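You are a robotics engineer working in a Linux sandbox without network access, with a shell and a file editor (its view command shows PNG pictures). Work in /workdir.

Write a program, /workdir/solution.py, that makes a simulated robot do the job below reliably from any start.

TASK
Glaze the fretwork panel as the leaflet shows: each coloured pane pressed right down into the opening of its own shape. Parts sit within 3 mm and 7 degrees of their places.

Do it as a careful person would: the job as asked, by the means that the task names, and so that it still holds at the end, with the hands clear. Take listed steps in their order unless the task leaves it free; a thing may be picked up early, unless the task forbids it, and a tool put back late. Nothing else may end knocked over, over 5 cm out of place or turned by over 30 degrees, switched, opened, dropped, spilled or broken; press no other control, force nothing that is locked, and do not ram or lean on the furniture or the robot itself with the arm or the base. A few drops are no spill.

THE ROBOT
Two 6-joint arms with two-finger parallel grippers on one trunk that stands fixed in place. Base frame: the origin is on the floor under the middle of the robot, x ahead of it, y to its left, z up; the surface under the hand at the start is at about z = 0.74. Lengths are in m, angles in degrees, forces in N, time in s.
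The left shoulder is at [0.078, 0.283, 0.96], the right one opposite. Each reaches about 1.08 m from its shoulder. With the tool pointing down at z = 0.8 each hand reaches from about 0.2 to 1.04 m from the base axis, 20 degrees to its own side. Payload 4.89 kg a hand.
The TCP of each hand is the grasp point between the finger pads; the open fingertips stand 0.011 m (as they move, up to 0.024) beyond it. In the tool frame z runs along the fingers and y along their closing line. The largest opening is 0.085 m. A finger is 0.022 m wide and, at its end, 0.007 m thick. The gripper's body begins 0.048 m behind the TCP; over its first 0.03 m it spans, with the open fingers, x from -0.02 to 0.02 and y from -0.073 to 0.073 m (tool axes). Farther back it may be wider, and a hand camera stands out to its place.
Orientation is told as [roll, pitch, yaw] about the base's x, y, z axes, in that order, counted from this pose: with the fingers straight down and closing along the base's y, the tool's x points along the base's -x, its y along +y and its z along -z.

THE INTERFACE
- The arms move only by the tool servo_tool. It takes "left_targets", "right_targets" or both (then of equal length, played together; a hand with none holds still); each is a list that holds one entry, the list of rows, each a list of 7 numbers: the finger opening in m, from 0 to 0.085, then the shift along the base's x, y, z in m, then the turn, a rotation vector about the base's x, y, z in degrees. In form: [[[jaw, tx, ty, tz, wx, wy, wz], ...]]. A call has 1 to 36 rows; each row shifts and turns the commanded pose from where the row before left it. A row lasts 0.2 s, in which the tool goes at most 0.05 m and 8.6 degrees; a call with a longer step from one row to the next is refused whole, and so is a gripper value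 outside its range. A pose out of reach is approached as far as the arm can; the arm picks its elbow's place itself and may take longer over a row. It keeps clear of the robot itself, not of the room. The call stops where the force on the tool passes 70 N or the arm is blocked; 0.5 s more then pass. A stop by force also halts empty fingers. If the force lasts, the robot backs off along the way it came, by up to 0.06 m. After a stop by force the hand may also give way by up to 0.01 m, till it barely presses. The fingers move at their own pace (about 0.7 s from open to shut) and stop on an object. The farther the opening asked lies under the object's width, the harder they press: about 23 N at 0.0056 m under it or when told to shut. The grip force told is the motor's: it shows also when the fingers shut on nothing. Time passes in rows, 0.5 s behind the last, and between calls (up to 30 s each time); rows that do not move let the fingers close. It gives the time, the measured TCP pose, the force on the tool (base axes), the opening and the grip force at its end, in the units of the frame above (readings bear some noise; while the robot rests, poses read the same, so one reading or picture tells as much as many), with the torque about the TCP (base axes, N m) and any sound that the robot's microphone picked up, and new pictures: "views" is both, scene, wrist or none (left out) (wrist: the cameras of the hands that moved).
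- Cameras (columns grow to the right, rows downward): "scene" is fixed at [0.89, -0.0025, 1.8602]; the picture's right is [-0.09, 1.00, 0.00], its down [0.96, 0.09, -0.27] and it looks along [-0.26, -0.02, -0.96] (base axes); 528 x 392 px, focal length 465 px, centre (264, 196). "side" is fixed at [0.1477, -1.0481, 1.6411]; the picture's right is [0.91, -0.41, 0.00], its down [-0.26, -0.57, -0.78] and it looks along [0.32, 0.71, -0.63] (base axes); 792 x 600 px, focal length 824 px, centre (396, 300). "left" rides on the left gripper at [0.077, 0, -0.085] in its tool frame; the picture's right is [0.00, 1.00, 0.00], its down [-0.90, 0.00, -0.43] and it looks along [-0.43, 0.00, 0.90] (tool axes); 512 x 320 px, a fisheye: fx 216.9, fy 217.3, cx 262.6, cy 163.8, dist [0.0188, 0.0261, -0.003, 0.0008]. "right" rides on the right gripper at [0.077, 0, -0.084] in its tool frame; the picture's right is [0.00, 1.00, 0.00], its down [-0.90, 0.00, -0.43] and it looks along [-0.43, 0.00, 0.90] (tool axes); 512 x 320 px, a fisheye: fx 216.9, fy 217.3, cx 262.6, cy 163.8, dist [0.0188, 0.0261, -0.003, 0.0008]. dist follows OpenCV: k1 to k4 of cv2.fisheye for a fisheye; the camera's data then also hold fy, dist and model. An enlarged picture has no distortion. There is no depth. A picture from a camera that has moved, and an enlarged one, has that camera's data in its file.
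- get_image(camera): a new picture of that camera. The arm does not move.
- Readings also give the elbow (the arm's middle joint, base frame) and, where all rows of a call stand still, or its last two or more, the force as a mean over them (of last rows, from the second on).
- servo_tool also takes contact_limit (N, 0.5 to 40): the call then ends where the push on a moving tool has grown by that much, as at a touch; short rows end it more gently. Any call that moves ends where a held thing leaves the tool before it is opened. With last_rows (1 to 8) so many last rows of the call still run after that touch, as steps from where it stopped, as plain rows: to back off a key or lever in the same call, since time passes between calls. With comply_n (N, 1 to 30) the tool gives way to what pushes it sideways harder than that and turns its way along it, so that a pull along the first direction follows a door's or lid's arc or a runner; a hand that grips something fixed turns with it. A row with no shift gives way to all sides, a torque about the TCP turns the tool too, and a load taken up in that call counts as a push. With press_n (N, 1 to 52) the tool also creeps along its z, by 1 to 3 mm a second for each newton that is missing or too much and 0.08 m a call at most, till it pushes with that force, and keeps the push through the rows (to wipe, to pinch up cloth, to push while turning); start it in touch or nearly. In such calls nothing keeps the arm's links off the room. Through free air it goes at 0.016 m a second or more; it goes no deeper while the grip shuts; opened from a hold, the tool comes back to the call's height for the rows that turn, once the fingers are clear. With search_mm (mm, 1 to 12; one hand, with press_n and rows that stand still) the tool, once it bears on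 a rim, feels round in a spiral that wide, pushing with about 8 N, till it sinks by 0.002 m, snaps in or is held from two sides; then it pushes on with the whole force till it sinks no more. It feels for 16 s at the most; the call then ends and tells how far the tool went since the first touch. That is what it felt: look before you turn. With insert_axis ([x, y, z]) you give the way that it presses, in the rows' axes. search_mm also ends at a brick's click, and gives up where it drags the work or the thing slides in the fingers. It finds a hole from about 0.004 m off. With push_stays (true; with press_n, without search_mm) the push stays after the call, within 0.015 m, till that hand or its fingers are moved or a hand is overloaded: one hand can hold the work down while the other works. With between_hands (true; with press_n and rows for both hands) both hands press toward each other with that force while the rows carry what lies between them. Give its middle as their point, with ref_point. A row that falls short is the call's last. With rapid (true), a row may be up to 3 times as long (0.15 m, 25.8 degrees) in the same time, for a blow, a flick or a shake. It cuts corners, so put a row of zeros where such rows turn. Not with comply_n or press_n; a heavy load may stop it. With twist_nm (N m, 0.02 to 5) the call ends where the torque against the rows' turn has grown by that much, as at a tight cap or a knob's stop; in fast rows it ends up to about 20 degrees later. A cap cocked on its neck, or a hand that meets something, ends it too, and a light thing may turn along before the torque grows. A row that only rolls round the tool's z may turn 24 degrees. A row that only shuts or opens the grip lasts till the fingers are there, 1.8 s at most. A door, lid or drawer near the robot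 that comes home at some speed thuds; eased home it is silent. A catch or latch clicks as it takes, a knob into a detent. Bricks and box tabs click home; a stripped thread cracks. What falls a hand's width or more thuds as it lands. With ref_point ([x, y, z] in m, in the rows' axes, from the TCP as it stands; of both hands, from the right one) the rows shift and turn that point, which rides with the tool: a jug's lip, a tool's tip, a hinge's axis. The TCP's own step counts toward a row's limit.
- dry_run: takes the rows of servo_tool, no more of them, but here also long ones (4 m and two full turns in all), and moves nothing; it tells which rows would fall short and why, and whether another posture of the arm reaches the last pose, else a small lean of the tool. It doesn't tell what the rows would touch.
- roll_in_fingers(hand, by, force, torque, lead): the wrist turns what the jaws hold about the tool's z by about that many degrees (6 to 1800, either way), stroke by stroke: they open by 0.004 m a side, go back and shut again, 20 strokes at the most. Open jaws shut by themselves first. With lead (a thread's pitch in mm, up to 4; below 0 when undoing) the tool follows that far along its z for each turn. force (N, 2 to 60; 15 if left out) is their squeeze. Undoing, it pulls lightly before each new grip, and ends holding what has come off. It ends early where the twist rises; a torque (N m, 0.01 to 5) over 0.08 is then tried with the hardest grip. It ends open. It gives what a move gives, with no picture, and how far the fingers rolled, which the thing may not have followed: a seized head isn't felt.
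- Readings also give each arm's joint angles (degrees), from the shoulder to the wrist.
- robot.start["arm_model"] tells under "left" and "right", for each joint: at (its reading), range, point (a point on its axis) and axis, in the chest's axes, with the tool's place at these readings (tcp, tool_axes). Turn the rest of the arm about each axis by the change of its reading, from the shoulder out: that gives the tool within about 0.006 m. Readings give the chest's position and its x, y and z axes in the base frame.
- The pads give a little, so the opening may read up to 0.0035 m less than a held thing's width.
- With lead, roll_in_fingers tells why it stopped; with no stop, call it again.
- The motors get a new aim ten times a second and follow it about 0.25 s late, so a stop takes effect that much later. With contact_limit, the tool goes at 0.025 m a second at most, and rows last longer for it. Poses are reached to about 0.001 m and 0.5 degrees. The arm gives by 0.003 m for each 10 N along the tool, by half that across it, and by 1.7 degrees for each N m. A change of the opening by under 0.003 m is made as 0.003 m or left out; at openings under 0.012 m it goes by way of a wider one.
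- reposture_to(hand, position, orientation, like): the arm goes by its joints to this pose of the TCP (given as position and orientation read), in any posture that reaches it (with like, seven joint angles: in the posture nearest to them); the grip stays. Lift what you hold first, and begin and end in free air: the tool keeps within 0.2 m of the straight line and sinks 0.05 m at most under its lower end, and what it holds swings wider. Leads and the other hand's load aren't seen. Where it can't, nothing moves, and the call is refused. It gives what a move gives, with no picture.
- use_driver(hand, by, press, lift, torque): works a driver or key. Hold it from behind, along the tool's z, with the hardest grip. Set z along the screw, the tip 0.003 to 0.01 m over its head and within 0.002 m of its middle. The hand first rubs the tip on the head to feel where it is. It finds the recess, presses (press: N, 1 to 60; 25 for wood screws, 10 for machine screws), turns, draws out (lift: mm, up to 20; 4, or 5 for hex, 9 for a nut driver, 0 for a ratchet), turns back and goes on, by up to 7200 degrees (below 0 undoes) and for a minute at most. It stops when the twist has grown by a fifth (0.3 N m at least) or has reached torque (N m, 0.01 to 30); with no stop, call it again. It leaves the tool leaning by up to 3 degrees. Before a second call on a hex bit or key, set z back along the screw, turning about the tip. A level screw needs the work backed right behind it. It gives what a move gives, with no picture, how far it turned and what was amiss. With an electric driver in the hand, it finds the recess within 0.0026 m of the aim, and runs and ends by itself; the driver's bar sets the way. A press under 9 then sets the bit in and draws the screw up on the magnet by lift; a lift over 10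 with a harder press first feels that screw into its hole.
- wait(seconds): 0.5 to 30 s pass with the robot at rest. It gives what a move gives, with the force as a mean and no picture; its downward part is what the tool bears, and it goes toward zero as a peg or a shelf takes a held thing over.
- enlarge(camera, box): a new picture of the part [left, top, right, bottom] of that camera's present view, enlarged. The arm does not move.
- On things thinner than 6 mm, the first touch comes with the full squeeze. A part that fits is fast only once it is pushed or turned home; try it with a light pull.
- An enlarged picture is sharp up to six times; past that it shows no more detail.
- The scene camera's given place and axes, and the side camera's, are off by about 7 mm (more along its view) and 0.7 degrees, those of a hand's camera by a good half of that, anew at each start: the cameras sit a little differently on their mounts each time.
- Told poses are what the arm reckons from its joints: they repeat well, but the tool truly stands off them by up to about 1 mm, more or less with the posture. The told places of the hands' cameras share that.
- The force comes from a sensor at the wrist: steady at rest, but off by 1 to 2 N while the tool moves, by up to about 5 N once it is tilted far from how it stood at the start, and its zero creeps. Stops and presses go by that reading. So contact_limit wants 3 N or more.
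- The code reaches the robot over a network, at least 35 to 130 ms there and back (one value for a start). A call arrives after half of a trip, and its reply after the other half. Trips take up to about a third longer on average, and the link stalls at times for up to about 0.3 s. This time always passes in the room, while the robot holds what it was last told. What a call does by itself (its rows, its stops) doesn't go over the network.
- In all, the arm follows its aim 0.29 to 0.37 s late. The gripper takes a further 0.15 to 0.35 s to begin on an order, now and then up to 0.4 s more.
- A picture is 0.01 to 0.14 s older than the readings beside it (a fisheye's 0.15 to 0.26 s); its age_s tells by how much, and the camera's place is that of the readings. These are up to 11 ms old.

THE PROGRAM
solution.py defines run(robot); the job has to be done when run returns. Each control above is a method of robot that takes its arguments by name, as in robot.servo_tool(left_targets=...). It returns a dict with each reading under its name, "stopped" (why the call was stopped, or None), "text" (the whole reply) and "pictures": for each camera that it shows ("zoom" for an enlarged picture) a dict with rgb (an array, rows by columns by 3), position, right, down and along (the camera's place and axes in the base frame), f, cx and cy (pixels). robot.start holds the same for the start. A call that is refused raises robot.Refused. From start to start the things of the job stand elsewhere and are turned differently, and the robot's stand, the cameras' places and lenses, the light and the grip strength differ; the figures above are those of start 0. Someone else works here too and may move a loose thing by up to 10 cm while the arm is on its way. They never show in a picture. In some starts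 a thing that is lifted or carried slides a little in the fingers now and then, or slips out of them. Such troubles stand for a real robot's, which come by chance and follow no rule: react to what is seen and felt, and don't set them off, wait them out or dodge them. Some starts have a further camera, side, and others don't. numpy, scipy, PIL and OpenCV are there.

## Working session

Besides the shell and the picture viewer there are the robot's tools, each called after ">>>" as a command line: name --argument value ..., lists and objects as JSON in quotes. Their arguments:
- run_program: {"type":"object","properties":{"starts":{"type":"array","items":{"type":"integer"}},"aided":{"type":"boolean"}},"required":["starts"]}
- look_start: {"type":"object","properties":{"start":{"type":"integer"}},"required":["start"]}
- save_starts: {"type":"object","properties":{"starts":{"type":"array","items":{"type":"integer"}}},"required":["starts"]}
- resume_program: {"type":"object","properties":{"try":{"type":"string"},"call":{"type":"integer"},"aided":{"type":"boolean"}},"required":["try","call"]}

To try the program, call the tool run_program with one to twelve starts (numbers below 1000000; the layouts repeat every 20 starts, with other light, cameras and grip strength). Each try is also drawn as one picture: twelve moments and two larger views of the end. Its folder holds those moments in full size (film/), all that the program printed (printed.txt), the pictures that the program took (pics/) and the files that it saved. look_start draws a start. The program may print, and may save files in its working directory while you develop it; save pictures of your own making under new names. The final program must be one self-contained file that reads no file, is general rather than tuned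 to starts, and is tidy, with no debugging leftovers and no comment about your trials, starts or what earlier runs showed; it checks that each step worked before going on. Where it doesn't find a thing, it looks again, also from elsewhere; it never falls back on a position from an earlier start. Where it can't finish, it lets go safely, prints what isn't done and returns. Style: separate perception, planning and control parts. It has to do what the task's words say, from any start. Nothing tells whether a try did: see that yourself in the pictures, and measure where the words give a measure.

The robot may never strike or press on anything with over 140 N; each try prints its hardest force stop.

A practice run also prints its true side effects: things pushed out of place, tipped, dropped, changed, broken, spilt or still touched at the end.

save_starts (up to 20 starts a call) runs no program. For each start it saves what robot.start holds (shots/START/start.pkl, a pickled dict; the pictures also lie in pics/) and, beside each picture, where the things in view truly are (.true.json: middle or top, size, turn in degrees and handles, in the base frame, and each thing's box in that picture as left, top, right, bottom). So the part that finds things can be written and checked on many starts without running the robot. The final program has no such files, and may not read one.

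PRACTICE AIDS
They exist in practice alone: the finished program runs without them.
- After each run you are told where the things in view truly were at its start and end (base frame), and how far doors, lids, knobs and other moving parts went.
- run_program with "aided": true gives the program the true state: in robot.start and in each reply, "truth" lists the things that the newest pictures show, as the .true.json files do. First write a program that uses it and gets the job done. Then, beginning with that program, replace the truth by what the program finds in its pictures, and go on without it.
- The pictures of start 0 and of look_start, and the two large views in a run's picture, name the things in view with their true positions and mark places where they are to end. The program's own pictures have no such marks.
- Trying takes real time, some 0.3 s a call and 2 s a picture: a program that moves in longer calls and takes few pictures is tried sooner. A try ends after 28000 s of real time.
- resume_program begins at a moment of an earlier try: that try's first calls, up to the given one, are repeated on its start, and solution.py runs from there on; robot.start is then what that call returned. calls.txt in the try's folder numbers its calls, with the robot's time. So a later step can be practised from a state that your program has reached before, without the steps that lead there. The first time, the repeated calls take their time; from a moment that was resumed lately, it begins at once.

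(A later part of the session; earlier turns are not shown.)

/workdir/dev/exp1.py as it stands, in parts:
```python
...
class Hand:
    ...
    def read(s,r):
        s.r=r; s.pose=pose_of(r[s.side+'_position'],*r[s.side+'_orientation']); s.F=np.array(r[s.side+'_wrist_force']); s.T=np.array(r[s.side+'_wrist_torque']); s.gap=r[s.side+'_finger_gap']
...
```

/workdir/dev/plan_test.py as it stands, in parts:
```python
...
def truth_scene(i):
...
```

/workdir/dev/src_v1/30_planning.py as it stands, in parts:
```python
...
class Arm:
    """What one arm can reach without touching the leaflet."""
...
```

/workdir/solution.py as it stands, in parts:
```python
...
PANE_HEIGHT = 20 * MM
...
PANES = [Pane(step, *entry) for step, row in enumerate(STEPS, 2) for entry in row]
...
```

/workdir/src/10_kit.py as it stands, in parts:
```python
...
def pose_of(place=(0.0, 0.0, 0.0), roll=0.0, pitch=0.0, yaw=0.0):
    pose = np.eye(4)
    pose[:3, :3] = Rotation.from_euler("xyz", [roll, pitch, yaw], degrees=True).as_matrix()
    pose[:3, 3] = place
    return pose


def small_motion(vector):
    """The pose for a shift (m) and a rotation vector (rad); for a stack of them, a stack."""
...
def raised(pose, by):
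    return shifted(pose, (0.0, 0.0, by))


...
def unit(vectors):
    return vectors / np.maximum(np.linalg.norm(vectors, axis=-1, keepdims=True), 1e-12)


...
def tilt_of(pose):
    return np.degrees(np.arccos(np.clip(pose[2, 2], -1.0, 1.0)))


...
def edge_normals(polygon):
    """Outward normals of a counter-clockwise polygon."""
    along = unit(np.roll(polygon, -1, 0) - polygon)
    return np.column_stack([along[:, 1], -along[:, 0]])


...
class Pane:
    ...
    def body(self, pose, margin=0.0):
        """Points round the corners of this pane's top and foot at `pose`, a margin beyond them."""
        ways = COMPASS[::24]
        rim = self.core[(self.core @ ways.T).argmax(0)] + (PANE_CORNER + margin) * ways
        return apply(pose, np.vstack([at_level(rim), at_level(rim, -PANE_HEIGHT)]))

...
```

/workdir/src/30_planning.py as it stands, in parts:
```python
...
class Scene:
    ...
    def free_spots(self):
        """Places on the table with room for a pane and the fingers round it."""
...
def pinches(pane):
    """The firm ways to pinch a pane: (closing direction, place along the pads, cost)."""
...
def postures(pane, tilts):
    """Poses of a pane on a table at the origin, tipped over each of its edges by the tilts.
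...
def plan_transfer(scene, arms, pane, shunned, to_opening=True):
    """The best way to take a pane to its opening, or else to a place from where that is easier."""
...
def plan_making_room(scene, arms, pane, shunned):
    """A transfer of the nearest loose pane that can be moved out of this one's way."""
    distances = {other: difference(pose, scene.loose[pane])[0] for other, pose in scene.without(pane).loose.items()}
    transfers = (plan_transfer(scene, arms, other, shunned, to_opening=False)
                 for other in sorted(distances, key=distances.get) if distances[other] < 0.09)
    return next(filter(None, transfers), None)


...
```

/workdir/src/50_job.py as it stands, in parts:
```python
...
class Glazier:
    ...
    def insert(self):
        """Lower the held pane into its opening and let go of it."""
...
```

```bash
cd /workdir; cat src/40_control.py; cat src/50_job.py
```

```text
# ======================================================================================
# Control
# ======================================================================================

class Setback(Exception):
    """A step didn't work out."""


class Hand:
    """Moves one hand, and keeps its latest readings."""

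    def __init__(self, robot, side):
        self.robot, self.side = robot, side
        self.arm = Arm(robot.start, side)
        self.mount = np.eye(4)
        self.jaw = WIDEST
        self.note(robot.start)
        self.lens = View(robot.start["pictures"][side])
        self.camera_in_hand = inverse(self.pose) @ self.lens.told

    def note(self, reply):
        self.pose = pose_of(reply[f"{self.side}_position"], *reply[f"{self.side}_orientation"])
        self.gap = reply[f"{self.side}_finger_gap"]

    @property
    def holding(self):
        return self.jaw == 0.0 and self.gap > 12 * MM

    def follow(self, poses, rest=1, **options):
        """Go through poses, one in each row, and rest for some rows; returns why it stopped early."""
        stages = [self.pose, *poses]
        stages += stages[-1:] * rest
        rows = []
        for before, after in zip(stages, stages[1:]):
            turn = Rotation.from_matrix(after[:3, :3] @ before[:3, :3].T).as_rotvec(degrees=True)
            rows.append([float(value) for value in (self.jaw, *(after - before)[:3, 3], *turn)])
        for first in range(0, len(rows), 36):
            reply = self.robot.servo_tool(**{f"{self.side}_targets": [rows[first:first + 36]]}, **options)
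            self.note(reply)
            if reply["stopped"]:
                return reply["stopped"]
        return None

    def travel(self, poses, rest=2):
        stopped = self.follow(poses, rest)
        if stopped:
            raise Setback(stopped)
        distance, angle = difference(self.pose, poses[-1])
        if distance > 8 * MM or angle > 4:
            raise Setback(f"the {self.side} hand didn't get where it was sent")

    def rise(self, by, rest=1):
        self.travel(self.arm.line(self.pose, raised(self.pose, by), 0.02), rest)

    def settle_at(self, pose):
        """Go a short way, and take out what is left of the error."""
        self.travel(self.arm.line(self.pose, pose, 0.01))
        for _ in range(3):
            if np.abs(pose - self.pose)[:2, 3].max() < 0.7 * MM and difference(self.pose, pose)[1] < 0.7:
                break
            self.travel([pose], rest=1)

    def feel_down(self, depth, force, step=2 * MM):
        """Go straight down till something pushes back; returns whether it did."""
        poses = self.arm.line(self.pose, raised(self.pose, -depth), step)
        return self.follow(poses, contact_limit=force) is not None

    def set_jaw(self, opening):
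        self.jaw = opening
        self.follow([], rest=5)

    def glance(self):
        """The camera's whole picture."""
        return View(self.robot.get_image(camera=self.side)["pictures"][self.side], self.mount)

    def look_at(self, points):
        """An enlarged picture that takes in the points."""
        pixels = self.lens.project(points, self.pose @ self.camera_in_hand)
        size = np.array(self.lens.rgb.shape[1::-1])
        first, last = np.maximum(self.lens.centre - 175, 0), np.minimum(self.lens.centre + 175, size)
        low = np.clip(pixels.min(0), first, last - 40)
        high = np.clip(pixels.max(0), low + 40, last)
        reply = self.robot.enlarge(camera=self.side, box=[int(value) for value in (*low, *high)])
        return View(reply["pictures"]["zoom"], self.mount)


# ======================================================================================
# The job
# ======================================================================================

def around(pose, half_x, half_y=None):
    return apply(pose, at_level(rectangle(half_x, half_y or half_x)))


class Glazier:
    def __init__(self, robot):
        self.robot = robot
        self.hands = {side: Hand(robot, side) for side in ("right", "left")}
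        self.scene = None
        self.load = None          # (hand, pane, the pane's pose in the hand's frame)

    # ---- Getting about ---------------------------------------------------------------

    def go(self, hand, pose, rest=2):
        for other in self.hands.values():
            if other is not hand:
                self.park(other)
        route = hand.arm.route(self.scene, hand.pose, pose, hand.gap if hand.holding else hand.jaw)
        if route is None:
            raise Setback(f"there is no clear way for the {hand.side} hand")
        hand.travel(route, rest)

    def park(self, hand):
        if difference(hand.pose, hand.arm.rest)[0] > 0.02:
            route = hand.arm.route(self.scene, hand.pose, hand.arm.rest, hand.jaw)
            hand.travel(route or hand.arm.line(hand.pose, hand.arm.rest), rest=0)

    def hand_for(self, place):
        return self.hands["left" if place[1] > 0 else "right"]

    def turn_to(self, hand, target, distance, turn=0.0, more_lean=0.0):
        """Bring the hand's camera to bear on a place; returns whether it could."""
        pose = hand.arm.viewpoint(self.scene, target, distance, turn, more_lean)
        if pose is None or hand.arm.route(self.scene, hand.pose, pose, WIDEST) is None:
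            return False
        hand.jaw = WIDEST
        self.go(hand, pose, rest=3)
        return True

    # ---- Finding things --------------------------------------------------------------

    def get_bearings(self):
        height = TABLE_HEIGHT + PANEL_HEIGHT
        finds = [find_panel(View(picture), height) for picture in self.robot.start["pictures"].values()]
        self.scene = Scene(max(finds, key=lambda find: find[0])[1])
        self.spot_panel()
        self.spot_leaflet()
        for hand in self.hands.values():
            self.calibrate(hand)
        self.spot_leaflet()
        self.search(PANES, self.scene.panel[:2, 3] + (0.07, 0.36))

    def spot_panel(self):
        scene = self.scene
        places = [scene.panel[:2, 3], *product((0.55, 0.8), (0.0, -0.3, 0.3))]
        for place in places:
            hand = self.hand_for(place)
            if self.turn_to(hand, np.array([*place, scene.table]), 0.45):
                score, panel = find_panel(hand.glance(), scene.panel[2, 3])
                if score > 0.45:
                    scene.panel = panel
                    return
        raise Setback("the panel is nowhere to be seen")

    def spot_leaflet(self):
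        scene = self.scene
        for offset in ((0.12, 0.0), (0.2, 0.1), (0.2, -0.1), (0.3, 0.0)):
            target = np.array([*scene.panel[:2, 3] + offset, scene.table])
            hand = self.hand_for(target)
            if self.turn_to(hand, target, 0.45):
                score, leaflet = find_leaflet(hand.glance(), scene.panel)
                if score > 0.7:
                    scene.leaflet = leaflet
                    return
        raise Setback("the leaflet is nowhere to be seen")

    def calibrate(self, hand):
        """See the panel from several sides, which tells how the camera sits on its mount."""
        scene = self.scene
        for distance in (0.27, 0.31, 0.35):
            sightings, hand.mount = [], np.eye(4)
            for turn, more_lean in ((-80, 6), (0, 0), (0, 20), (80, 6)):
                if self.turn_to(hand, scene.panel[:3, 3], distance, turn, more_lean):
                    view = hand.look_at(around(scene.panel, 0.13, 0.11))
                    guess = find_panel(view, scene.panel[2, 3])[1]
                    fit = fit_panel(view, guess, [], spread_of(0.01, 0.01, 2, 3), 6 * MM)
                    if fit.share > 0.6:
                        sightings.append((view, fit))
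            if len(sightings) >= 3:
                mount, panel, error = calibrate(sightings)
                if error < 0.6:
                    hand.mount, scene.panel = mount, pose_of(panel[:3, 3], yaw=yaw_of(panel))
                    return
            self.spot_panel()
        raise Setback(f"the {hand.side} camera gives no steady measure of the panel")

    def look_over(self, spot, turn=0.0, more_lean=0.0):
        """Note the panes that lie flat on the table round a spot."""
        scene, hand = self.scene, self.hand_for(spot)
        if not self.turn_to(hand, spot, 0.42, turn, more_lean):
            return
        view = hand.look_at(around(pose_of(spot, yaw=yaw_of(hand.pose)), 0.17, 0.26))
        for blob in find_panes(view, spot, 0.33, scene.lying_top, 1 * MM):
            place = blob.pose[:3, 3]
            sight = place + np.outer(np.linspace(0, 1, 30), view.place - place)
            if (blob.whole and blob.misfit < 1.1 * MM and scene.from_panel(place) > 10 * MM
                    and scene.from_leaflet(sight).min() > 0):
                scene.loose[blob.pane] = blob.pose
                scene.on_table.append(place[:2])
                if blob.pane in scene.seated:
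                    scene.seated.remove(blob.pane)

    def search(self, wanted, near):
        """Look over the table, then again from another side, till the panes are all seen."""
        for turn, more_lean in ((0, 0), (50, 18)):
            for spot in survey_spots(self.scene, near):
                self.look_over(spot, turn, more_lean)
                if all(pane in self.scene.loose for pane in wanted):
                    return

    def check_panel(self, hand):
        """Measure the panel anew by its empty openings, past the pane that the hand holds."""
        scene = self.scene
        _, pane, held = self.load
        ahead = apply(hand.pose, CAMERA + 0.15 * line_of_sight(5.0))
        view = hand.look_at(around(pose_of(ahead, yaw=yaw_of(hand.pose)), 0.05, 0.075))
        limit = min(FINGERS_BEGIN, view.downward(pane.body(hand.pose @ held, 2 * MM)).min())
        fit = fit_panel(view, scene.panel, scene.seated, spread_of(4 * MM, 0.5 * MM, 0.05, 1), 6 * MM, limit)
        if fit.share < 0.55:
            raise Setback("the panel isn't where it was")
        scene.panel = pose_of((*fit.pose[:2, 3], scene.panel[2, 3]), yaw=yaw_of(fit.pose))

    def check_load(self):
        """Measure how the pane sits between the fingers."""
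        hand, pane, held = self.load
        guess = hand.pose @ held
        view = hand.look_at(pane.body(guess, 12 * MM))
        fit = fit_held_pane(view, pane, guess, hand.pose, tip_length(hand.gap))
        if fit.share < 0.55:
            raise Setback("the pane can't be made out between the fingers")
        self.load = hand, pane, inverse(hand.pose) @ fit.pose

    # ---- Handling a pane -------------------------------------------------------------

    def pick(self, pane, transfer):
        """Take a pane up; returns False if it lay otherwise than the plan had it."""
        scene, hand, grip = self.scene, self.hands[transfer.arm.side], transfer.grip
        expected = scene.loose[pane]
        hand.jaw = WIDEST
        self.go(hand, raised(expected @ grip.hand, LOOK_HEIGHT), rest=3)
        view = hand.look_at(pane.body(expected, 15 * MM))
        fit = fit_pane(view, pane, expected, spread_of(4 * MM, 0.3 * MM, 0.1, 4), 6 * MM, on_table=True)
        if fit.share < 0.6:
            del scene.loose[pane]
            raise Setback("it isn't where it was")
        scene.loose[pane] = fit.pose
        distance, angle = difference(expected, fit.pose)
        if distance > 4 * MM or angle > 5:
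            return False
        grasp = fit.pose @ grip.hand
        hand.jaw = transfer.jaw
        hand.travel(hand.arm.line(hand.pose, raised(grasp, 0.03), 0.01), rest=2)
        if hand.follow(hand.arm.line(hand.pose, grasp, 4 * MM), contact_limit=5):
            raise Setback("the fingers met something on their way down")
        hand.set_jaw(0.0)
        if abs(hand.gap - grip.width) > 4 * MM:
            raise Setback("the fingers didn't shut on it")
        self.load = hand, pane, inverse(hand.pose) @ fit.pose
        hand.rise(scene.carry_top - fit.pose[2, 3])
        del scene.loose[pane]
        return True

    def let_go(self, hand, opening):
        hand.set_jaw(min(WIDEST, hand.gap + 2 * opening))
        self.load = None
        hand.rise(LOOK_HEIGHT - 10 * MM)

    def lay_down(self, goal):
        hand, pane, held = self.load
        scene = self.scene
        self.go(hand, at_height(goal, scene.carry_top) @ inverse(held))
        hand.feel_down(scene.carry_top - goal[2, 3] + 15 * MM, force=5, step=3 * MM)
        place = hand.pose @ held
        scene.loose[pane] = pose_of((*place[:2, 3], scene.lying_top), yaw=yaw_of(place))
        self.let_go(hand, 5 * MM)

    def insert(self):
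        """Lower the held pane into its opening and let go of it."""
        scene = self.scene
        hand, pane, held = self.load
        over = at_height(scene.seat(pane), scene.carry_top) @ inverse(held)
        self.go(hand, plan_panel_view(scene, hand.arm, pane, over, hand.gap), rest=3)
        self.check_panel(hand)
        seat = scene.seat(pane)
        for nudge in ((0, 0), (0, 0), (2, 0), (-2, 0), (0, 2), (0, -2)):
            self.go(hand, at_height(seat, scene.carry_top) @ inverse(self.load[2]), rest=3)
            self.check_load()
            held = self.load[2]
            goal = shifted(seat, (*np.array(nudge) * MM, 0)) @ inverse(held)
            if not hand.arm.allows(scene, goal, hand.gap):
                raise Setback("it has slid too far in the fingers")
            hand.settle_at(raised(goal, SEATED_TOP + 12 * MM))
            hand.feel_down(hand.pose[2, 3] - goal[2, 3] + 8 * MM, force=10)
            if not hand.holding:
                raise Setback("it left the fingers over its opening")
            if hand.pose[2, 3] - goal[2, 3] < 2.5 * MM:
                self.let_go(hand, RELEASE)
                return
            hand.rise(scene.carry_top - (hand.pose @ held)[2, 3])
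        raise Setback("it won't go into its opening")

    def press(self, hand, pane):
        """Press a pane home with the shut fingers, and see that it lies right down in its place."""
        scene = self.scene
        seat = scene.seat(pane)
        hand.set_jaw(0.0)
        tips = apply(hand.pose, at_level(rectangle(PAD_WIDTH / 2 - 2 * MM, PAD_THICKNESS), -tip_length(0.0)))
        lowest = tips[tips[:, 2] < tips[:, 2].min() + 1.5 * MM].mean(0)
        touching = shifted(hand.pose, seat[:3, 3] - lowest)
        hand.travel(hand.arm.line(hand.pose, raised(touching, 8 * MM), 0.01), rest=1)
        met = hand.feel_down(28 * MM, force=30)
        proud = hand.pose[2, 3] - touching[2, 3]
        hand.rise(15 * MM, rest=0)
        hand.jaw = WIDEST
        hand.rise(LOOK_HEIGHT - 25 * MM, rest=4)
        if not met or abs(proud) > 2.5 * MM:
            raise Setback(f"the fingers found its top {proud / MM:.0f} mm over its place")
        view = hand.look_at(pane.body(seat, 15 * MM))
        if not is_seated(view, pane, seat):
            raise Setback("it doesn't lie in its opening")
        scene.seated.append(pane)

    def recover(self, pane):
        """After a setback: put down what is held, and bring the hands up clear."""
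        scene = self.scene
        for hand in self.hands.values():
            hand.follow([], rest=4)
            if self.load and self.load[0] is hand and hand.holding:
                held = self.load[2]
                hand.rise(max(0.0, scene.carry_top - (hand.pose @ held)[2, 3]))
                goal = plan_set_down(scene, hand.arm, pane, hand.pose, held, hand.gap)
                if goal is not None:
                    self.lay_down(goal)
                    continue
                hand.feel_down(0.1, force=5)
            if hand.holding:
                hand.set_jaw(min(WIDEST, hand.gap + 2 * RELEASE))
            if hand.pose[2, 3] < scene.carry_top + 0.02:
                hand.rise(scene.carry_top + 0.03 - hand.pose[2, 3])
        self.load = None

    def glaze(self, pane):
        """Get one pane into its opening, in as many goes as it takes within reason."""
        scene, shunned = self.scene, []
        arms = [hand.arm for hand in self.hands.values()]
        last_place = scene.loose.get(pane, scene.panel)[:2, 3]
        for _ in range(10):
            transfer = None
            try:
                if pane not in scene.loose:
                    self.search([pane], last_place)
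                if pane not in scene.loose:
                    print(f"The {pane.name} is nowhere to be seen.")
                    return
                transfer = plan_transfer(scene, arms, pane, shunned)
                if transfer is None:
                    print(f"There is no way to take the {pane.name}.")
                    return
                if not self.pick(pane, transfer):
                    continue
                if transfer.stopover is not None:
                    self.lay_down(transfer.stopover)
                    continue
                self.insert()
                self.press(self.hands[transfer.arm.side], pane)
                return
            except Setback as setback:
                print(f"The {pane.name}: {setback}.")
                if transfer:
                    last_place = self.hands[transfer.arm.side].pose[:2, 3]
                self.recover(pane)
                scene.loose.pop(pane, None)

    def withdraw(self):
        for hand in self.hands.values():
            self.park(hand)


def run(robot):
    glazier = Glazier(robot)
    glazier.get_bearings()
    for pane in PANES:
        glazier.glaze(pane)
    glazier.withdraw()
    missing = [pane.name for pane in glazier.scene.empty]
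    print("Not done: " + ", ".join(missing) if missing else "All panes are in place.")
```

```bash
cd /workdir; cat dev/plan_test.py; cat dev/lib.py; cat dev/trace.py; cat dev/exp_drop.py; cat dev/stray_test.py; ls runs; ls runs/009*
```

```text
import sys,pickle,json,time,glob
exec(''.join(open(f).read() for f in sorted(glob.glob('src/[123]*.py'))))
def truth_scene(i):
    d=pickle.load(open(f'shots/{i}/start.pkl','rb'))
    things={}
    for f in glob.glob(f'shots/{i}/pics/*.true.json'):
        for t in json.load(open(f))['things']: things[(t['name'],tuple(t['size']))]=t
    P=[t for t in things.values() if 'panel' in t['name']][0]
    sc=Scene(pose_of((*P['centre'][:2],0.763),yaw=P['yaw']))
    v=View(d['pictures']['scene']); s,T=find_panel(v,0.763); s2,L=find_leaflet(v,T); sc.leaflet=shifted(L,sc.panel[:3,3]-T[:3,3])
    for t in things.values():
        if not t['name'].endswith(' pane'): continue
        c=[p for p in PANES if p.colour in t['name']]
        p=min(c,key=lambda p:np.abs(np.ptp(p.outline,axis=0)-t['size'][:2]).sum())
        mid=(p.outline.max(0)+p.outline.min(0))/2
        sc.loose[p]=pose_of((*t['centre'][:2],0.76),yaw=t['yaw'])@pose_of((*-mid,0))
    sc.on_table=[q[:2,3] for q in sc.loose.values()]
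    return d,sc
if __name__=='__main__':
    print([len(grips_of(p))//12 for p in PANES])
    for i in map(int,sys.argv[1:] or range(20)):
        d,sc=truth_scene(i); arms=[Arm(d,s) for s in ('right','left')]; o=[]; t=time.time()
        for p in PANES:
            if p not in sc.loose: sc.seated.append(p); o.append('--'); continue
            w=''
            for k in range(3):
                tr=plan_transfer(sc,arms,p,[])
                if tr is None: w+='FAIL'; break
                lean=np.degrees(np.arcsin(-tr.grip.hand[2,0]))
                w+=tr.arm.side[0]+(f'{lean:+.0f}' if abs(lean)>1 else '')
                if tr.stopover is None: break
                sc.loose[p]=tr.stopover; w+='>'
            del sc.loose[p]; sc.seated.append(p); o.append(w)
        print(i,' '.join(o),round(time.time()-t,1))
import sys,glob,json,re,os
import numpy as np, cv2
from PIL import Image
def load_solution():
    ns={'__name__':'sol'}
    src=''.join(open(f).read() for f in sorted(glob.glob('/workdir/src/[0-9]*.py')))
    import types
    m=types.ModuleType('sol'); sys.modules['sol']=m
    exec(compile(src,'/workdir/solution.py','exec'),m.__dict__)
    return m
def pic_map(run):
    calls=[int(l.split()[0]) for l in open(run+'/calls.txt') if l.split()[3] in('get_image','enlarge')]
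    files=sorted((f for f in glob.glob(run+'/pics/*.png') if not os.path.basename(f).startswith('000')),key=lambda f:int(os.path.basename(f).split('_')[0]))
    return dict(zip(calls,files))
def picture(f):
    d=json.load(open(f[:-4]+'.json'))
    d['rgb']=np.array(Image.open(f).convert('RGB'))
    return d
if __name__=='__main__':
    m=pic_map(sys.argv[1])
    print(' '.join(m[int(c)] for c in sys.argv[2:]))


# ---- dev tracing ----
_log = open("trace.txt", "w")
_count = [0]
def _say(*a):
    print(*a, file=_log, flush=True)
def _p(T):
    return "(%.4f %.4f %.4f y%.1f t%.1f)" % (*T[:3, 3], yaw_of(T), tilt_of(T))
def _wrap_fit(name):
    inner = globals()[name]
    def outer(view, *a, **k):
        r = inner(view, *a, **k)
        guess = [x for x in a if isinstance(x, np.ndarray) and x.shape == (4, 4)][0]
        d = inverse(guess) @ r.pose
        _say("   ", name, "share %.2f n %d" % (r.share, len(r.points)), _p(r.pose), "moved", np.round(d[:3, 3] * 1000, 1), "%.1f %.1f" % (yaw_of(d), tilt_of(d)))
        return r
    globals()[name] = outer
for _n in ("fit_face", "fit_panel", "fit_held_pane"):
    _wrap_fit(_n)
def _wrap_plain(name, show):
    inner = globals()[name]
    def outer(*a, **k):
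        r = inner(*a, **k)
        _say("   ", name, show(r))
        return r
    globals()[name] = outer
_wrap_plain("find_panel", lambda r: "%.2f %s" % (r[0], _p(r[1])))
_wrap_plain("find_leaflet", lambda r: "%.2f %s" % (r[0], _p(r[1])))
_wrap_plain("calibrate", lambda r: "%s %s %.2f" % (np.round(r[0][:3, 3] * 1000, 1), _p(r[1]), r[2]))
_wrap_plain("find_panes", lambda r: [(PANES.index(b.pane), round(float(b.misfit) * 1000, 2), *np.round(b.pose[:2, 3], 3).tolist()) + (() if b.whole else ("cut",)) for b in r])
_wrap_plain("plan_transfer", lambda r: r and (r.arm.side, "w %.4f jaw %.4f cost %.1f" % (r.grip.width, r.jaw, r.grip.cost), _p(r.grip.hand), r.stopover is not None and _p(r.stopover)))
def _wrap_method(cls, name):
    inner = getattr(cls, name)
    def outer(self, *a, **k):
        _say(" ", name, *[x.name + " #%d" % PANES.index(x) for x in a if isinstance(x, Pane)])
        try:
            return inner(self, *a, **k)
        except Setback as e:
            _say("  SETBACK in", name, e)
            raise
    setattr(cls, name, outer)
for _n in ("glaze", "pick", "insert", "press", "recover", "search", "lay_down", "calibrate", "look_over"):
    _wrap_method(Glazier, _n)
class _Robot:
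    def __init__(self, robot):
        self.robot, self.start = robot, robot.start
    def __getattr__(self, name):
        f = getattr(self.robot, name)
        if name == "Refused":
            return f
        def call(**k):
            r = f(**k)
            _count[0] += 1
            if name == "servo_tool":
                s = "left" if "left_targets" in k else "right"
                extra = [l[:110] for l in r["text"].split("\n") if not l.startswith(("left_", "right_", "chest", "time")) and "joints allow" not in l]
                _say("      call", _count[0], s[0], "rows", len(k[s + "_targets"][0]), "cl", k.get("contact_limit"), "t", r["time"], r[s + "_position"], r[s + "_orientation"], "F", r[s + "_wrist_force"], "gap", r[s + "_finger_gap"], *extra)
            else:
                _say("      call", _count[0], name, k)
            return r
        return call
_run = run
def run(robot):
    _run(_Robot(robot))

import pickle
def run(robot):
    robot = _Robot(robot)
    g = Glazier(robot)
    g.get_bearings()
    scene = g.scene
    rng = np.random.default_rng(int(abs(scene.panel[0, 3]) * 1e4) % 1000)
    n = int(rng.choice([4, 6, 8]))
    for pane in PANES[:n]:
        g.glaze(pane)
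    arms = [h.arm for h in g.hands.values()]
    for k, pane in enumerate(PANES[n:]):
        try:
            t = plan_transfer(scene, arms, pane, [])
            if t is None or not g.pick(pane, t):
                continue
            hand, _, held = g.load
            for _ in range(50):
                mode = rng.choice(3, p=[0.4, 0.35, 0.25])
                if mode == 0:
                    spot = apply(scene.panel, np.array([rng.uniform(-0.14, 0.14), rng.uniform(-0.1, 0.11), 0]))
                elif mode == 1:
                    spot = apply(scene.panel, np.array([rng.choice([-1, 1]) * rng.uniform(0.145, 0.17), rng.uniform(-0.1, 0.11), 0]))
                elif scene.loose:
                    spot = list(scene.loose.values())[-1][:3, 3] + rng.uniform(-0.03, 0.03, 3)
                else:
                    continue
                now = hand.pose @ held
                goal = pose_of((*spot[:2], now[2, 3]), yaw=yaw_of(now) + rng.uniform(-30, 30)) @ inverse(held)
                if hand.arm.allows(scene, goal, hand.gap) and hand.arm.route(scene, hand.pose, goal, hand.gap):
                    break
            g.go(hand, goal, rest=1)
            hand.set_jaw(min(WIDEST, hand.gap + 0.012))
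            g.load = None
            hand.rise(0.05)
            target = np.array([*spot[:2], scene.table + 0.03])
            pics = []
            for turn, lean in ((0, 0), (-80, 24), (0, 30), (80, 24)):
                if g.turn_to(hand, target, 0.26, turn, lean):
                    pixels = hand.lens.project(around(pose_of(target), 0.08), hand.pose @ hand.camera_in_hand)
                    box = [int(v) for v in (*np.maximum(pixels.min(0), 0), *pixels.max(0))]
                    r = robot.enlarge(camera=hand.side, box=box)
                    pics.append(r["pictures"]["zoom"])
            known = {PANES.index(p): T for p, T in {**scene.loose, **{p: scene.seat(p) for p in scene.seated}}.items()}
            pickle.dump(dict(pics=pics, truth=r.get("truth"), mount=hand.mount, known=known, panel=scene.panel, pane=PANES.index(pane), target=target), open(f"drop{k}.pkl", "wb"))
        except Setback as e:
            print(pane.name, e)
            g.recover(pane)
            scene.loose.pop(pane, None)
import sys,pickle,time; sys.path.insert(0,'/workdir/dev')
from lib import *
S=load_solution(); globals().update(vars(S))
ims=[]
for run in sorted(glob.glob('runs/010_start10*')):
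    extra={}
    for f in sorted(glob.glob(run+'/drop*.pkl'),key=lambda f:int(f.split('drop')[1][:-4])):
        d=pickle.load(open(f,'rb')); pane=PANES[d['pane']]
        views=[View(p,d['mount']) for p in d['pics']]
        known={PANES[k]:T for k,T in d['known'].items()}; known.update(extra)
        t=min(d['truth'],key=lambda t:np.linalg.norm(np.array(t['centre'][:2])-d['target'][:2])+10*(t['name'].split()[0]!=pane.colour))
        t0=time.time()
        fits=fit_stray(views,pane,np.array([*t['centre'][:2],0.77])+(0.008,-0.008,0),known,0.74)
        fits=fits if isinstance(fits,list) else [fits]
        b=max(fits,key=lambda f:f.share); extra[pane]=b.pose
        c=apply(b.pose,np.array([0,0,-0.01]))
        others=[f for f in fits if difference(f.pose,b.pose)[1]>10]
        print(f[14:],d['pane'],'true tilt',t['tilt'],'got %.0f'%tilt_of(b.pose),'err',np.round((c-t['centre'])*1000),'share %.2f rank %d'%(b.share,[f is b for f in fits].index(True)),'other',['%.2f/%.0f'%(f.share,tilt_of(f.pose)) for f in sorted(others,key=lambda f:-f.share)[:2]],'%.1fs'%(time.time()-t0))
        v=views[-1]; im=np.uint8(np.clip(v.rgb,0,255))[:,:,::-1].copy()
        for z,col in((0,(255,255,255)),(-0.02,(0,0,255))):
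            for p in v.project(apply(b.pose,at_level(pane.outline[::3],z))): cv2.circle(im,tuple(np.int32(p)),2,col,-1)
        im=cv2.resize(im,(240,240),interpolation=cv2.INTER_AREA); cv2.putText(im,f[14:].replace('drop','')[:-4],(3,14),0,0.5,(0,255,255),1); ims.append(im)
while len(ims)%6: ims.append(0*ims[0])
cv2.imwrite('/tmp/a.png',np.vstack([np.hstack(ims[i:i+6]) for i in range(0,len(ims),6)]))
002_start0
003_start8
004_start8
005_start8
006_start8
007_start8
008_start0
009_start0
009_start6
010_start101
010_start102
010_start103
runs/009_start0:
calls.txt
film
film.png
pics
printed.txt
solution.py
trace.txt

runs/009_start6:
calls.txt
film
film.png
pics
printed.txt
solution.py
trace.txt
```

View /workdir/start0/pics/000_side.png

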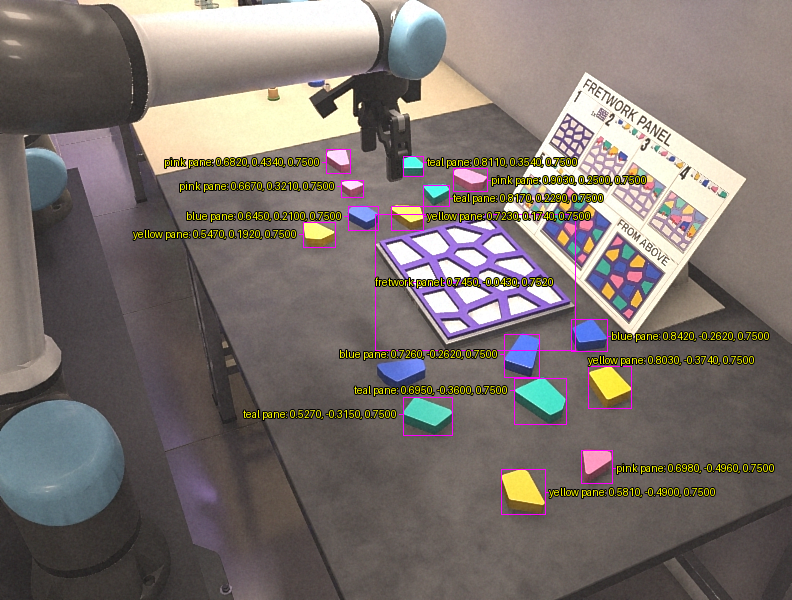

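```bash
cd /workdir; time python dev/plan_test.py
```

```text
[17, 17, 31, 17, 31, 31, 45, 24, 24, 45, 31, 38, 31, 31, 31, 38]
0 -- r l r+12 l+12 l l l r r l r l r r r 0.6
1 -- l l r+12 l l l l r r l r l r r l 0.6
2 -- r l+22 r r-12 l+22 l l r r l r r r r-12 r 0.6
3 -- l l r+22 l l l l r r l r l r r r 0.6
4 -- l l r l l l l r r l r l r r r 0.6
5 -- r l+22 r+12 r-12 l+22 l r r r l r r r r r 0.6
6 -- l+32 l-22 r>l+22 l+32 l+22 l l r r l r-12 l r r+22 r 0.7
7 -- r l+12 r+12 r-12 l+22 l l r r l r r r r r 0.6
8 -- l l r l l l l r r l r l r r l 0.6
9 -- l l r>l l l l l r r l r l r r r 0.6
10 -- r l r l l-12 l l r r l r l r r r 0.6
11 -- r l+32 r l+12 l l+12 r r r l r l r r r 0.6
12 -- l l r l l l l r r l r r r r r 0.6
13 -- l l r l l l l r r l r l r r r 0.6
14 -- l+12 l r+22 l+12 l l l r r l r l r r+22 r 0.6
15 -- l l r r l l l r r l r l r r r 0.6
16 -- r l r r+12 l l l r r l r l r r r 0.6
17 -- r l r l+12 l l l r r l r l r r r 0.6
18 -- r l+22 r r+22 l>r l l r r l r r r r+12 r 0.7
19 -- l+22 l+12 r+32 l+32 l+12 l l r r l r l r r r 0.6
real	0m20.835s
user	0m20.669s
sys	0m0.308s
```

```bash
cd /workdir; cat > dev/odd_test.py <<'EOF'
import sys; sys.path.insert(0,'dev')
exec(open('dev/plan_test.py').read().split("if __name__")[0])
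def settle(sc,p,pose):
    t=tilt_of(pose); goal=0 if t<60 else 90 if t<135 else 180
    axis=np.cross((0,0,1),pose[:3,2])
    if np.linalg.norm(axis)>1e-6:
        R=small_motion((0,0,0,*(unit(axis)*np.radians(goal-t))))
        b=p.body(pose); piv=b[b[:,2].argmin()]
        pose=pose_of(piv)@R@pose_of(-piv)@pose
    return raised(pose,sc.table-p.body(pose)[:,2].min())
def run_seq(sc,arms,p):
    w=[]
    for k in range(8):
        t=time.time(); tr=plan_transfer(sc,arms,p,[]); dt=time.time()-t
        if tr is None:
            tr=plan_making_room(sc,arms,p,[])
            if tr is None: w.append('FAIL'); break
            w.append('room'); sc.loose[tr.pane]=settle(sc,tr.pane,tr.stopover); continue
        h=sc.loose[p]@tr.grip.hand
        if tr.stopover is None: w.append('ok'); break
        w.append('%s%s[h%.0f>h%.0f t%.0f %.1fs]'%(tr.arm.side[0],'F' if tr.grip.width==PANE_HEIGHT else 'S',tilt_of(h),tilt_of(tr.stopover@tr.grip.hand),tilt_of(tr.stopover),dt))
        sc.loose[p]=settle(sc,p,tr.stopover)
    else: w.append('LOOP')
    return ' '.join(w)
if __name__=='__main__':
    rng=np.random.default_rng(int(sys.argv[1]))
    for k,p in enumerate(PANES):
        i=int(rng.integers(20))
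        for tilt in (180,90):
            d,sc=truth_scene(i); arms=[Arm(d,s) for s in ('right','left')]
            for q in PANES[:k]: sc.loose.pop(q,None); sc.seated.append(q)
            sc.loose.pop(p,None)
            spots=sc.free_spots(); spot=spots[rng.integers(len(spots))]
            ps=list(postures(p,[tilt])); 
            if not ps: print(k,tilt,'no posture'); continue
            sc.loose[p]=pose_of(spot,yaw=rng.uniform(0,360))@ps[rng.integers(len(ps))]
            print(k,'L',i,tilt,np.round(spot[:2],2),run_seq(sc,arms,p),flush=True)
EOF
time python dev/odd_test.py 0
```

```text
0 L 17 180 [0.67 0.21] lS[h22>h68 t90 0.2s] lS[h68>h22 t0 0.0s] ok
0 L 17 90 [0.64 0.21] lF[h20>h48 t45 0.1s] ok
1 L 3 180 [ 0.65 -0.28] rS[h12>h66 t102 0.2s] rS[h59>h32 t0 0.0s] ok
1 L 3 90 [ 0.62 -0.34] rS[h59>h32 t0 0.0s] ok
2 L 12 180 [0.6  0.25] lS[h12>h66 t102 0.3s] rS[h59>h32 t0 0.1s] ok
2 L 12 90 [0.57 0.22] lF[h10>h46 t45 0.1s] ok
3 L 7 180 [0.86 0.26] lS[h0>h0 t180 0.1s] lS[h0>h0 t180 0.1s] lS[h0>h0 t180 0.1s] lS[h0>h0 t180 0.1s] lS[h0>h0 t180 0.1s] lS[h0>h0 t180 0.1s] lS[h0>h0 t180 0.1s] lS[h0>h0 t180 0.1s] LOOP
3 L 7 90 [0.86 0.23] lF[h0>h45 t45 0.0s] ok
4 L 1 180 [ 0.49 -0.06] rS[h12>h67 t102 0.2s] lS[h69>h22 t0 0.1s] ok
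4 L 1 90 [ 0.4  -0.03] rF[h20>h48 t45 0.0s] ok
5 L 8 180 [0.44 0.38] lS[h12>h66 t102 0.3s] lS[h9>h46 t45 0.1s] ok
5 L 8 90 [0.44 0.38] lS[h9>h46 t45 0.1s] ok
6 L 5 180 [ 0.81 -0.58] rS[h12>h66 t102 0.4s] rS[h58>h32 t0 0.1s] ok
6 L 5 90 [0.72 0.14] lF[h3>h45 t45 0.1s] ok
7 L 7 180 [0.83 0.23] lS[h12>h66 t102 0.2s] lS[h32>h60 t0 0.0s] ok
7 L 7 90 [0.86 0.23] lS[h32>h60 t0 0.0s] ok
8 L 17 180 [0.61 0.18] lS[h12>h66 t102 0.2s] lS[h58>h32 t0 0.0s] ok
8 L 17 90 [0.82 0.24] lS[h26>h50 t45 0.0s] ok
9 L 8 180 [0.59 0.35] lS[h12>h66 t102 0.4s] lS[h33>h60 t0 0.1s] ok
9 L 8 90 [0.47 0.38] lS[h68>h22 t0 0.1s] ok
10 L 13 180 [0.68 0.26] lS[h12>h66 t102 0.3s] lS[h30>h60 t0 0.1s] ok
10 L 13 90 [0.71 0.32] lF[h10>h46 t45 0.1s] ok
11 L 15 180 [0.51 0.17] lS[h12>h66 t102 0.4s] lS[h30>h60 t0 0.1s] ok
11 L 15 90 [ 0.48 -0.37] rS[h59>h32 t0 0.1s] ok
12 L 0 180 [ 0.56 -0.01] lS[h12>h66 t102 0.2s] lS[h5>h45 t45 0.0s] ok
12 L 0 90 [0.65 0.26] lF[h2>h45 t45 0.0s] ok
13 L 15 180 [ 0.69 -0.43] rS[h12>h66 t102 0.3s] rS[h58>h32 t0 0.0s] ok
13 L 15 90 [0.6  0.23] lS[h69>h22 t0 0.0s] ok
14 L 17 180 [ 0.7  -0.45] rS[h12>h66 t102 0.2s] rS[h31>h60 t0 0.0s] ok
14 L 17 90 [0.76 0.27] lS[h30>h60 t0 0.0s] ok
15 L 11 180 [ 0.73 -0.5 ] rS[h12>h66 t102 0.2s] rS[h58>h32 t0 0.0s] ok
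15 L 11 90 [ 0.88 -0.38] rS[h30>h60 t0 0.0s] ok
real	0m20.421s
user	0m20.382s
sys	0m0.336s
```

```bash
cd /workdir; cat > dev/t.py <<'EOF'
import sys; sys.argv=['x']
exec(open('dev/odd_test.py').read().split("if __name__=='__main__':\n    rng")[0])
for k,p in enumerate(PANES):
    print(k,[(np.round(np.degrees(np.arctan2(c[1],c[0]))),round(pl*1000),round(co,1)) for c,pl,co in pinches(p)], 'edges',np.round(np.degrees(np.arctan2(*edge_normals(p.core).T[::-1]))), 'stand', [round(np.degrees(np.arctan2(-q[2,1],-q[2,0]))) for q in postures(p,[90])])
EOF
python dev/t.py | sed 's/np.float64//g'
```

```text
0 [((90.0), -8, 0), ((100.0), 0, (12.1))] edges [-140.  -69.   -0.   90. -160.] stand [-140, -69, 0, 90]
1 [((-59.0), 0, 0), ((170.0), 1, 0)] edges [-139.  -59.   21.   90.  170.] stand [-59, 21, 90, 170]
2 [((-151.0), 0, 0), ((-10.0), -9, 0), ((90.0), -6, 0), ((97.0), 0, (11.4))] edges [-151.  -76.  -10.   90.  178.] stand [-151, -76, -10, 90]
3 [((-50.0), 0, 0), ((-2.0), -8, (0.8))] edges [ -50.   -2.   90. -180.] stand [-50, 90, -180]
4 [((-112.0), -1, 0), ((-0.0), 3, 0), ((111.0), 2, 0), ((178.0), 0, (0.5))] edges [-112.   -0.  111.  175.] stand [-112, 0, 111, 175]
5 [((-125.0), 0, (0.8)), ((40.0), -1, (0.2)), ((121.0), 15, 0), ((117.0), 0, (0.9))] edges [-125.  -67.   -5.   40.  121. -169.] stand [-67, -5, 40, 121, -169]
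6 [((-70.0), 9, 0), ((12.0), 2, (0.2)), ((41.0), 1, (0.4)), ((39.0), 0, (0.3)), ((107.0), 0, (0.6)), ((163.0), 0, (0.4))] edges [-142.  -70.   12.   41.  104.  163.] stand [-142, -70, 12, 41, 104, 163]
7 [((-90.0), -7, 0), ((29.0), 0, (0.0)), ((130.0), 0, 0)] edges [-180.  -90.  -18.   29.  130.] stand [-90, -18, 29, 130]
8 [((68.0), 0, 0), ((-172.0), 7, 0), ((-176.0), 0, (0.8))] edges [-131.  -79.   -0.   68. -172.] stand [-79, 0, 68, -172]
9 [((-90.0), -10, (0.0)), ((7.0), 11, (0.1)), ((112.0), 7, 0), ((101.0), 0, (12.3)), ((177.0), -13, (0.7)), ((-178.0), 0, (1.0))] edges [-90.   7. 112. 177.] stand [-90, 7, 112, 177]
10 [((-98.0), -8, 0), ((-3.0), 0, 0), ((110.0), 12, (0.0)), ((179.0), -3, (0.3))] edges [ -98.   -3.   55.  110. -179.] stand [-98, -3, 110, -179]
11 [((-77.0), 18, 0), ((38.0), 0, 0), ((96.0), 0, (11.3)), ((-180.0), -8, 0), ((-180.0), 0, (0.0))] edges [ -77.    0.   38.   90. -180.] stand [-77, 0, 38, 90, -180]
12 [((101.0), 5, (0.2)), ((95.0), 0, (1.1)), ((162.0), -3, 0), ((171.0), 0, (11.8))] edges [-90.  -0. 101. 162.] stand [-90, 0, 101, 162]
13 [((-90.0), 21, (0.8)), ((-18.0), -3, 0), ((90.0), 0, (0.0)), ((170.0), 0, (11.6))] edges [-90. -18.  47.  90. 177.] stand [-90, -18, 90, 177]
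14 [((82.0), -16, 0), ((86.0), 0, (0.8)), ((-176.0), 8, 0), ((-179.0), 0, (0.6))] edges [ -90.   -3.   82. -176.] stand [-90, -3, 82, -176]
15 [((-90.0), -24, (0.6)), ((4.0), 10, (0.3)), ((103.0), 22, 0), ((96.0), 0, (11.3)), ((-178.0), 0, (0.4))] edges [ -90.    4.  103. -180.] stand [-90, 4, 103, -180]
```

```bash
cd /workdir; grep -h "cl 30" runs/009_start6/trace.txt | cut -c1-230 | head -8; grep -h "cl 10" runs/009_start6/trace.txt | cut -c1-230 | head -5; grep -h "calibrate \[" runs/0{09,10}*/trace.txt; sed -n '/glaze teal pane of step 2/,/glaze pink pane of step 2/p' runs/009_start0/trace.txt | cut -c1-220
```

```text
      call 54 r rows 16 cl 30 t 113.4 [0.9417, -0.1073, 0.8019] [0.2, 22.1, -92.0] F [-0.5, 0.6, 3.3] gap 0.0 right joints allow a turn about the tool's z of: [70.0, -270.0] stopped in row 15 (right hand): the force on the tool ch
      call 75 l rows 16 cl 30 t 155.8 [0.9338, -0.0198, 0.8012] [-0.4, 33.0, 119.3] F [-3.3, 0.0, 3.5] gap 0.0 left joints allow a turn about the tool's z of: [310.0, -30.0] stopped in row 16 (left hand): the force on the tool cha
      call 95 l rows 16 cl 30 t 196.3 [0.9409, 0.0428, 0.8013] [-0.1, -23.2, -11.7] F [-0.4, 0.0, 3.0] gap 0.0 left joints allow a turn about the tool's z of: [170.0, -170.0] stopped in row 16 (left hand): the force on the tool ch
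      call 137 l rows 16 cl 30 t 291.8 [0.952, 0.11, 0.8007] [0.0, 11.7, 129.0] F [-2.2, -0.4, 4.1] gap 0.0 left joints allow a turn about the tool's z of: [310.0, -30.0] stopped in row 16 (left hand): the force on the tool change
      call 158 l rows 16 cl 30 t 336.9 [0.8786, -0.1226, 0.8007] [-0.3, 35.2, 176.0] F [-1.2, 0.6, 4.0] gap 0.0 left joints allow a turn about the tool's z of: [10.0, -330.0] stopped in row 16 (left hand): the force on the tool ch
      call 196 l rows 16 cl 30 t 408.8 [0.885, -0.0489, 0.8015] [-1.8, 21.2, 119.2] F [-2.2, 0.0, 3.9] gap 0.0 left joints allow a turn about the tool's z of: [310.0, -30.0] stopped in row 16 (left hand): the force on the tool cha
      call 216 l rows 16 cl 30 t 445.6 [0.8771, 0.033, 0.7992] [0.0, -0.1, 9.5] F [-0.4, -0.1, 3.1] gap 0.0 left joints allow a turn about the tool's z of: [200.0, -140.0] stopped in row 16 (left hand): the force on the tool chang
      call 236 l rows 16 cl 30 t 481.6 [0.8974, 0.0987, 0.7991] [0.2, -0.1, -50.7] F [-1.3, 0.0, 3.4] gap 0.0 left joints allow a turn about the tool's z of: [130.0, -210.0] stopped in row 16 (left hand): the force on the tool cha
      call 49 r rows 18 cl 10 t 102.0 [0.9368, -0.1075, 0.7889] [0.1, 22.1, -92.0] F [-0.2, -0.6, 1.3] gap 0.0435 right joints allow a turn about the tool's z of: [70.0, -270.0] stopped in row 18 (right hand): the force on the too
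      call 70 l rows 18 cl 10 t 144.0 [0.9359, -0.013, 0.7876] [0.1, 32.5, 119.7] F [-3.4, 0.7, 9.5] gap 0.0488 left joints allow a turn about the tool's z of: [310.0, -30.0]
      call 90 l rows 18 cl 10 t 184.6 [0.9435, 0.046, 0.7855] [0.0, -22.4, -11.7] F [0.0, 0.3, 1.9] gap 0.0593 left joints allow a turn about the tool's z of: [170.0, -170.0] stopped in row 18 (left hand): the force on the tool ch
      call 132 l rows 18 cl 10 t 280.3 [0.9491, 0.1204, 0.7892] [0.3, 11.6, 129.0] F [0.2, 0.2, 1.8] gap 0.0336 left joints allow a turn about the tool's z of: [310.0, -30.0] stopped in row 18 (left hand): the force on the tool ch
      call 153 l rows 18 cl 10 t 325.2 [0.8802, -0.1192, 0.79] [-0.4, 34.2, 175.9] F [-0.6, 1.2, 7.9] gap 0.0445 left joints allow a turn about the tool's z of: [10.0, -330.0]
    calibrate [ 1.  -0.5 -0.3] (0.7447 -0.0421 0.7635 y-91.0 t0.0) 0.12
    calibrate [-2.5 -0.1  6.5] (0.7457 -0.0435 0.7649 y-90.9 t0.0) 0.12
    calibrate [ 3.2 -2.3  5. ] (0.8566 -0.0036 0.7624 y-92.1 t0.0) 0.15
    calibrate [-1.6 -2.7 -7.1] (0.8549 -0.0044 0.7624 y-91.8 t0.0) 0.15
    calibrate [ 1.3 -3.5  8.2] (0.6599 0.0596 0.7633 y-85.1 t0.0) 0.09
    calibrate [-5.4  3.5 -1.6] (0.6581 0.0607 0.7628 y-84.9 t0.0) 0.08
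    calibrate [ 0.1 -0.2  4.6] (0.7599 -0.1462 0.7633 y-91.8 t0.0) 0.09
    calibrate [ 1.4 -1.3 -1.9] (0.7605 -0.1466 0.7633 y-91.8 t0.0) 0.13
    calibrate [-0.1 -2.1 -0.6] (0.7621 0.0189 0.7637 y-88.9 t0.0) 0.11
    calibrate [2.8 2.7 1.3] (0.7630 0.0195 0.7633 y-88.7 t0.0) 0.13
  glaze teal pane of step 2 #2
    plan_transfer ('left', 'w 0.0596 jaw 0.0756 cost 0.0', '(0.0046 0.0026 0.0091 y119.0 t0.0)', False)
  pick teal pane of step 2 #2
      call 147 l rows 27 cl None t 296.0 [0.8063, 0.3482, 0.8263] [0.0, 0.0, -84.8] F [-0.2, 0.2, -0.5] gap 0.0853 left joints allow a turn about the tool's z of: [80.0, -260.0]
      call 148 enlarge {'camera': 'left', 'box': [206, 105, 322, 216]}
    fit_pane pic None share 1.00 n 190 (0.8101 0.3504 0.7611 y155.5 t0.0) moved [ 1.9  0.4 -0.7] -0.5 0.0
      call 149 l rows 5 cl None t 297.9 [0.8042, 0.35, 0.8005] [0.0, 0.0, -85.8] F [-0.3, 0.4, -0.2] gap 0.0764 left joints allow a turn about the tool's z of: [80.0, -260.0]
      call 150 l rows 9 cl 5 t 300.4 [0.8056, 0.3501, 0.7699] [-0.1, 0.0, -85.4] F [0.0, 0.3, 0.2] gap 0.0764 left joints allow a turn about the tool's z of: [80.0, -260.0]
      call 151 l rows 5 cl None t 302.5 [0.8056, 0.35, 0.7701] [-0.1, 0.0, -85.4] F [0.3, 0.2, 0.0] gap 0.0596 left joints allow a turn about the tool's z of: [80.0, -260.0]
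      call 152 l rows 4 cl None t 304.0 [0.8053, 0.3499, 0.8187] [-0.1, 0.0, -85.4] F [-0.1, -0.3, -0.9] gap 0.0596 left joints allow a turn about the tool's z of: [80.0, -260.0]
  insert
      call 153 l rows 18 cl None t 308.3 [0.831, 0.0286, 0.8188] [0.0, 0.0, 27.9] F [0.1, 0.3, -0.9] gap 0.0596 left joints allow a turn about the tool's z of: [220.0, -130.0]
      call 154 enlarge {'camera': 'left', 'box': [153, 21, 370, 153]}
    fit_panel pic None share 0.85 n 343 (0.7462 -0.0439 0.7648 y-91.0 t0.0) moved [ 1.8  1.6 -0.1] 0.1 0.0
      call 155 l rows 4 cl None t 310.0 [0.8334, 0.0009, 0.8184] [-0.1, 0.0, 28.4] F [0.2, 0.3, -0.6] gap 0.0596 left joints allow a turn about the tool's z of: [220.0, -120.0]
      call 156 enlarge {'camera': 'left', 'box': [187, 131, 339, 264]}
    fit_pane pic None share 0.94 n 178 (0.8316 0.0058 0.8092 y-90.7 t0.2) moved [-0.9  0.4 -0.3] -0.1 0.2
    fit_pane pic None share 0.96 n 183 (0.8315 0.0058 0.8090 y-90.7 t0.8) moved [ 0.  -0.  -0.2] 0.1 0.6
    fit_held_pane pic None share 0.94 n 178 (0.8316 0.0058 0.8092 y-90.7 t0.2) moved [-0.9  0.4 -0.3] -0.1 0.2
      call 157 l rows 3 cl None t 311.6 [0.8336, -0.0007, 0.8123] [-0.1, 0.0, 27.9] F [0.0, 0.0, -1.0] gap 0.0596 left joints allow a turn about the tool's z of: [220.0, -120.0]
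      call 158 l rows 18 cl 10 t 315.8 [0.8337, -0.0008, 0.7863] [-0.2, 0.0, 27.9] F [-0.3, 0.0, 0.9] gap 0.0596 left joints allow a turn about the tool's z of: [220.0, -120.0] stopped in row 18 (left hand): the force on
      call 159 l rows 5 cl None t 317.9 [0.8337, -0.0008, 0.7863] [-0.2, 0.0, 27.9] F [-0.2, 0.1, -0.1] gap 0.0644 left joints allow a turn about the tool's z of: [220.0, -120.0]
      call 160 l rows 4 cl None t 319.4 [0.8338, -0.001, 0.8312] [-0.2, 0.0, 27.9] F [-0.3, 0.3, -0.6] gap 0.0644 left joints allow a turn about the tool's z of: [220.0, -120.0]
  press teal pane of step 2 #2
      call 161 l rows 5 cl None t 321.9 [0.8337, -0.001, 0.8311] [-0.2, 0.0, 27.9] F [-0.2, 0.3, -0.5] gap 0.0 left joints allow a turn about the tool's z of: [220.0, -120.0]
      call 162 l rows 4 cl None t 323.4 [0.8315, 0.0051, 0.8102] [-0.2, 0.0, 27.9] F [0.3, 0.0, 0.2] gap 0.0 left joints allow a turn about the tool's z of: [220.0, -120.0]
      call 163 l rows 16 cl 30 t 327.0 [0.8321, 0.0049, 0.8013] [-0.2, 0.0, 27.9] F [-1.2, -0.3, 2.9] gap 0.0 left joints allow a turn about the tool's z of: [220.0, -120.0] stopped in row 15 (left hand): the force on th
      call 164 l rows 1 cl None t 327.9 [0.8319, 0.0051, 0.8154] [-0.2, 0.0, 27.9] F [0.0, 0.2, -0.3] gap 0.0 left joints allow a turn about the tool's z of: [220.0, -120.0]
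      call 165 l rows 6 cl None t 329.8 [0.8314, 0.0052, 0.845] [-0.3, -0.1, 27.9] F [0.1, 0.3, -0.2] gap 0.0853 left joints allow a turn about the tool's z of: [220.0, -120.0]
      call 166 enlarge {'camera': 'left', 'box': [199, 106, 313, 215]}
    fit_pane pic None share 0.69 n 132 (0.8321 0.0039 0.7778 y-91.0 t0.0) moved [ 0.6  0.6 -0.1] -0.1 0.0
  glaze pink pane of step 2 #3
```

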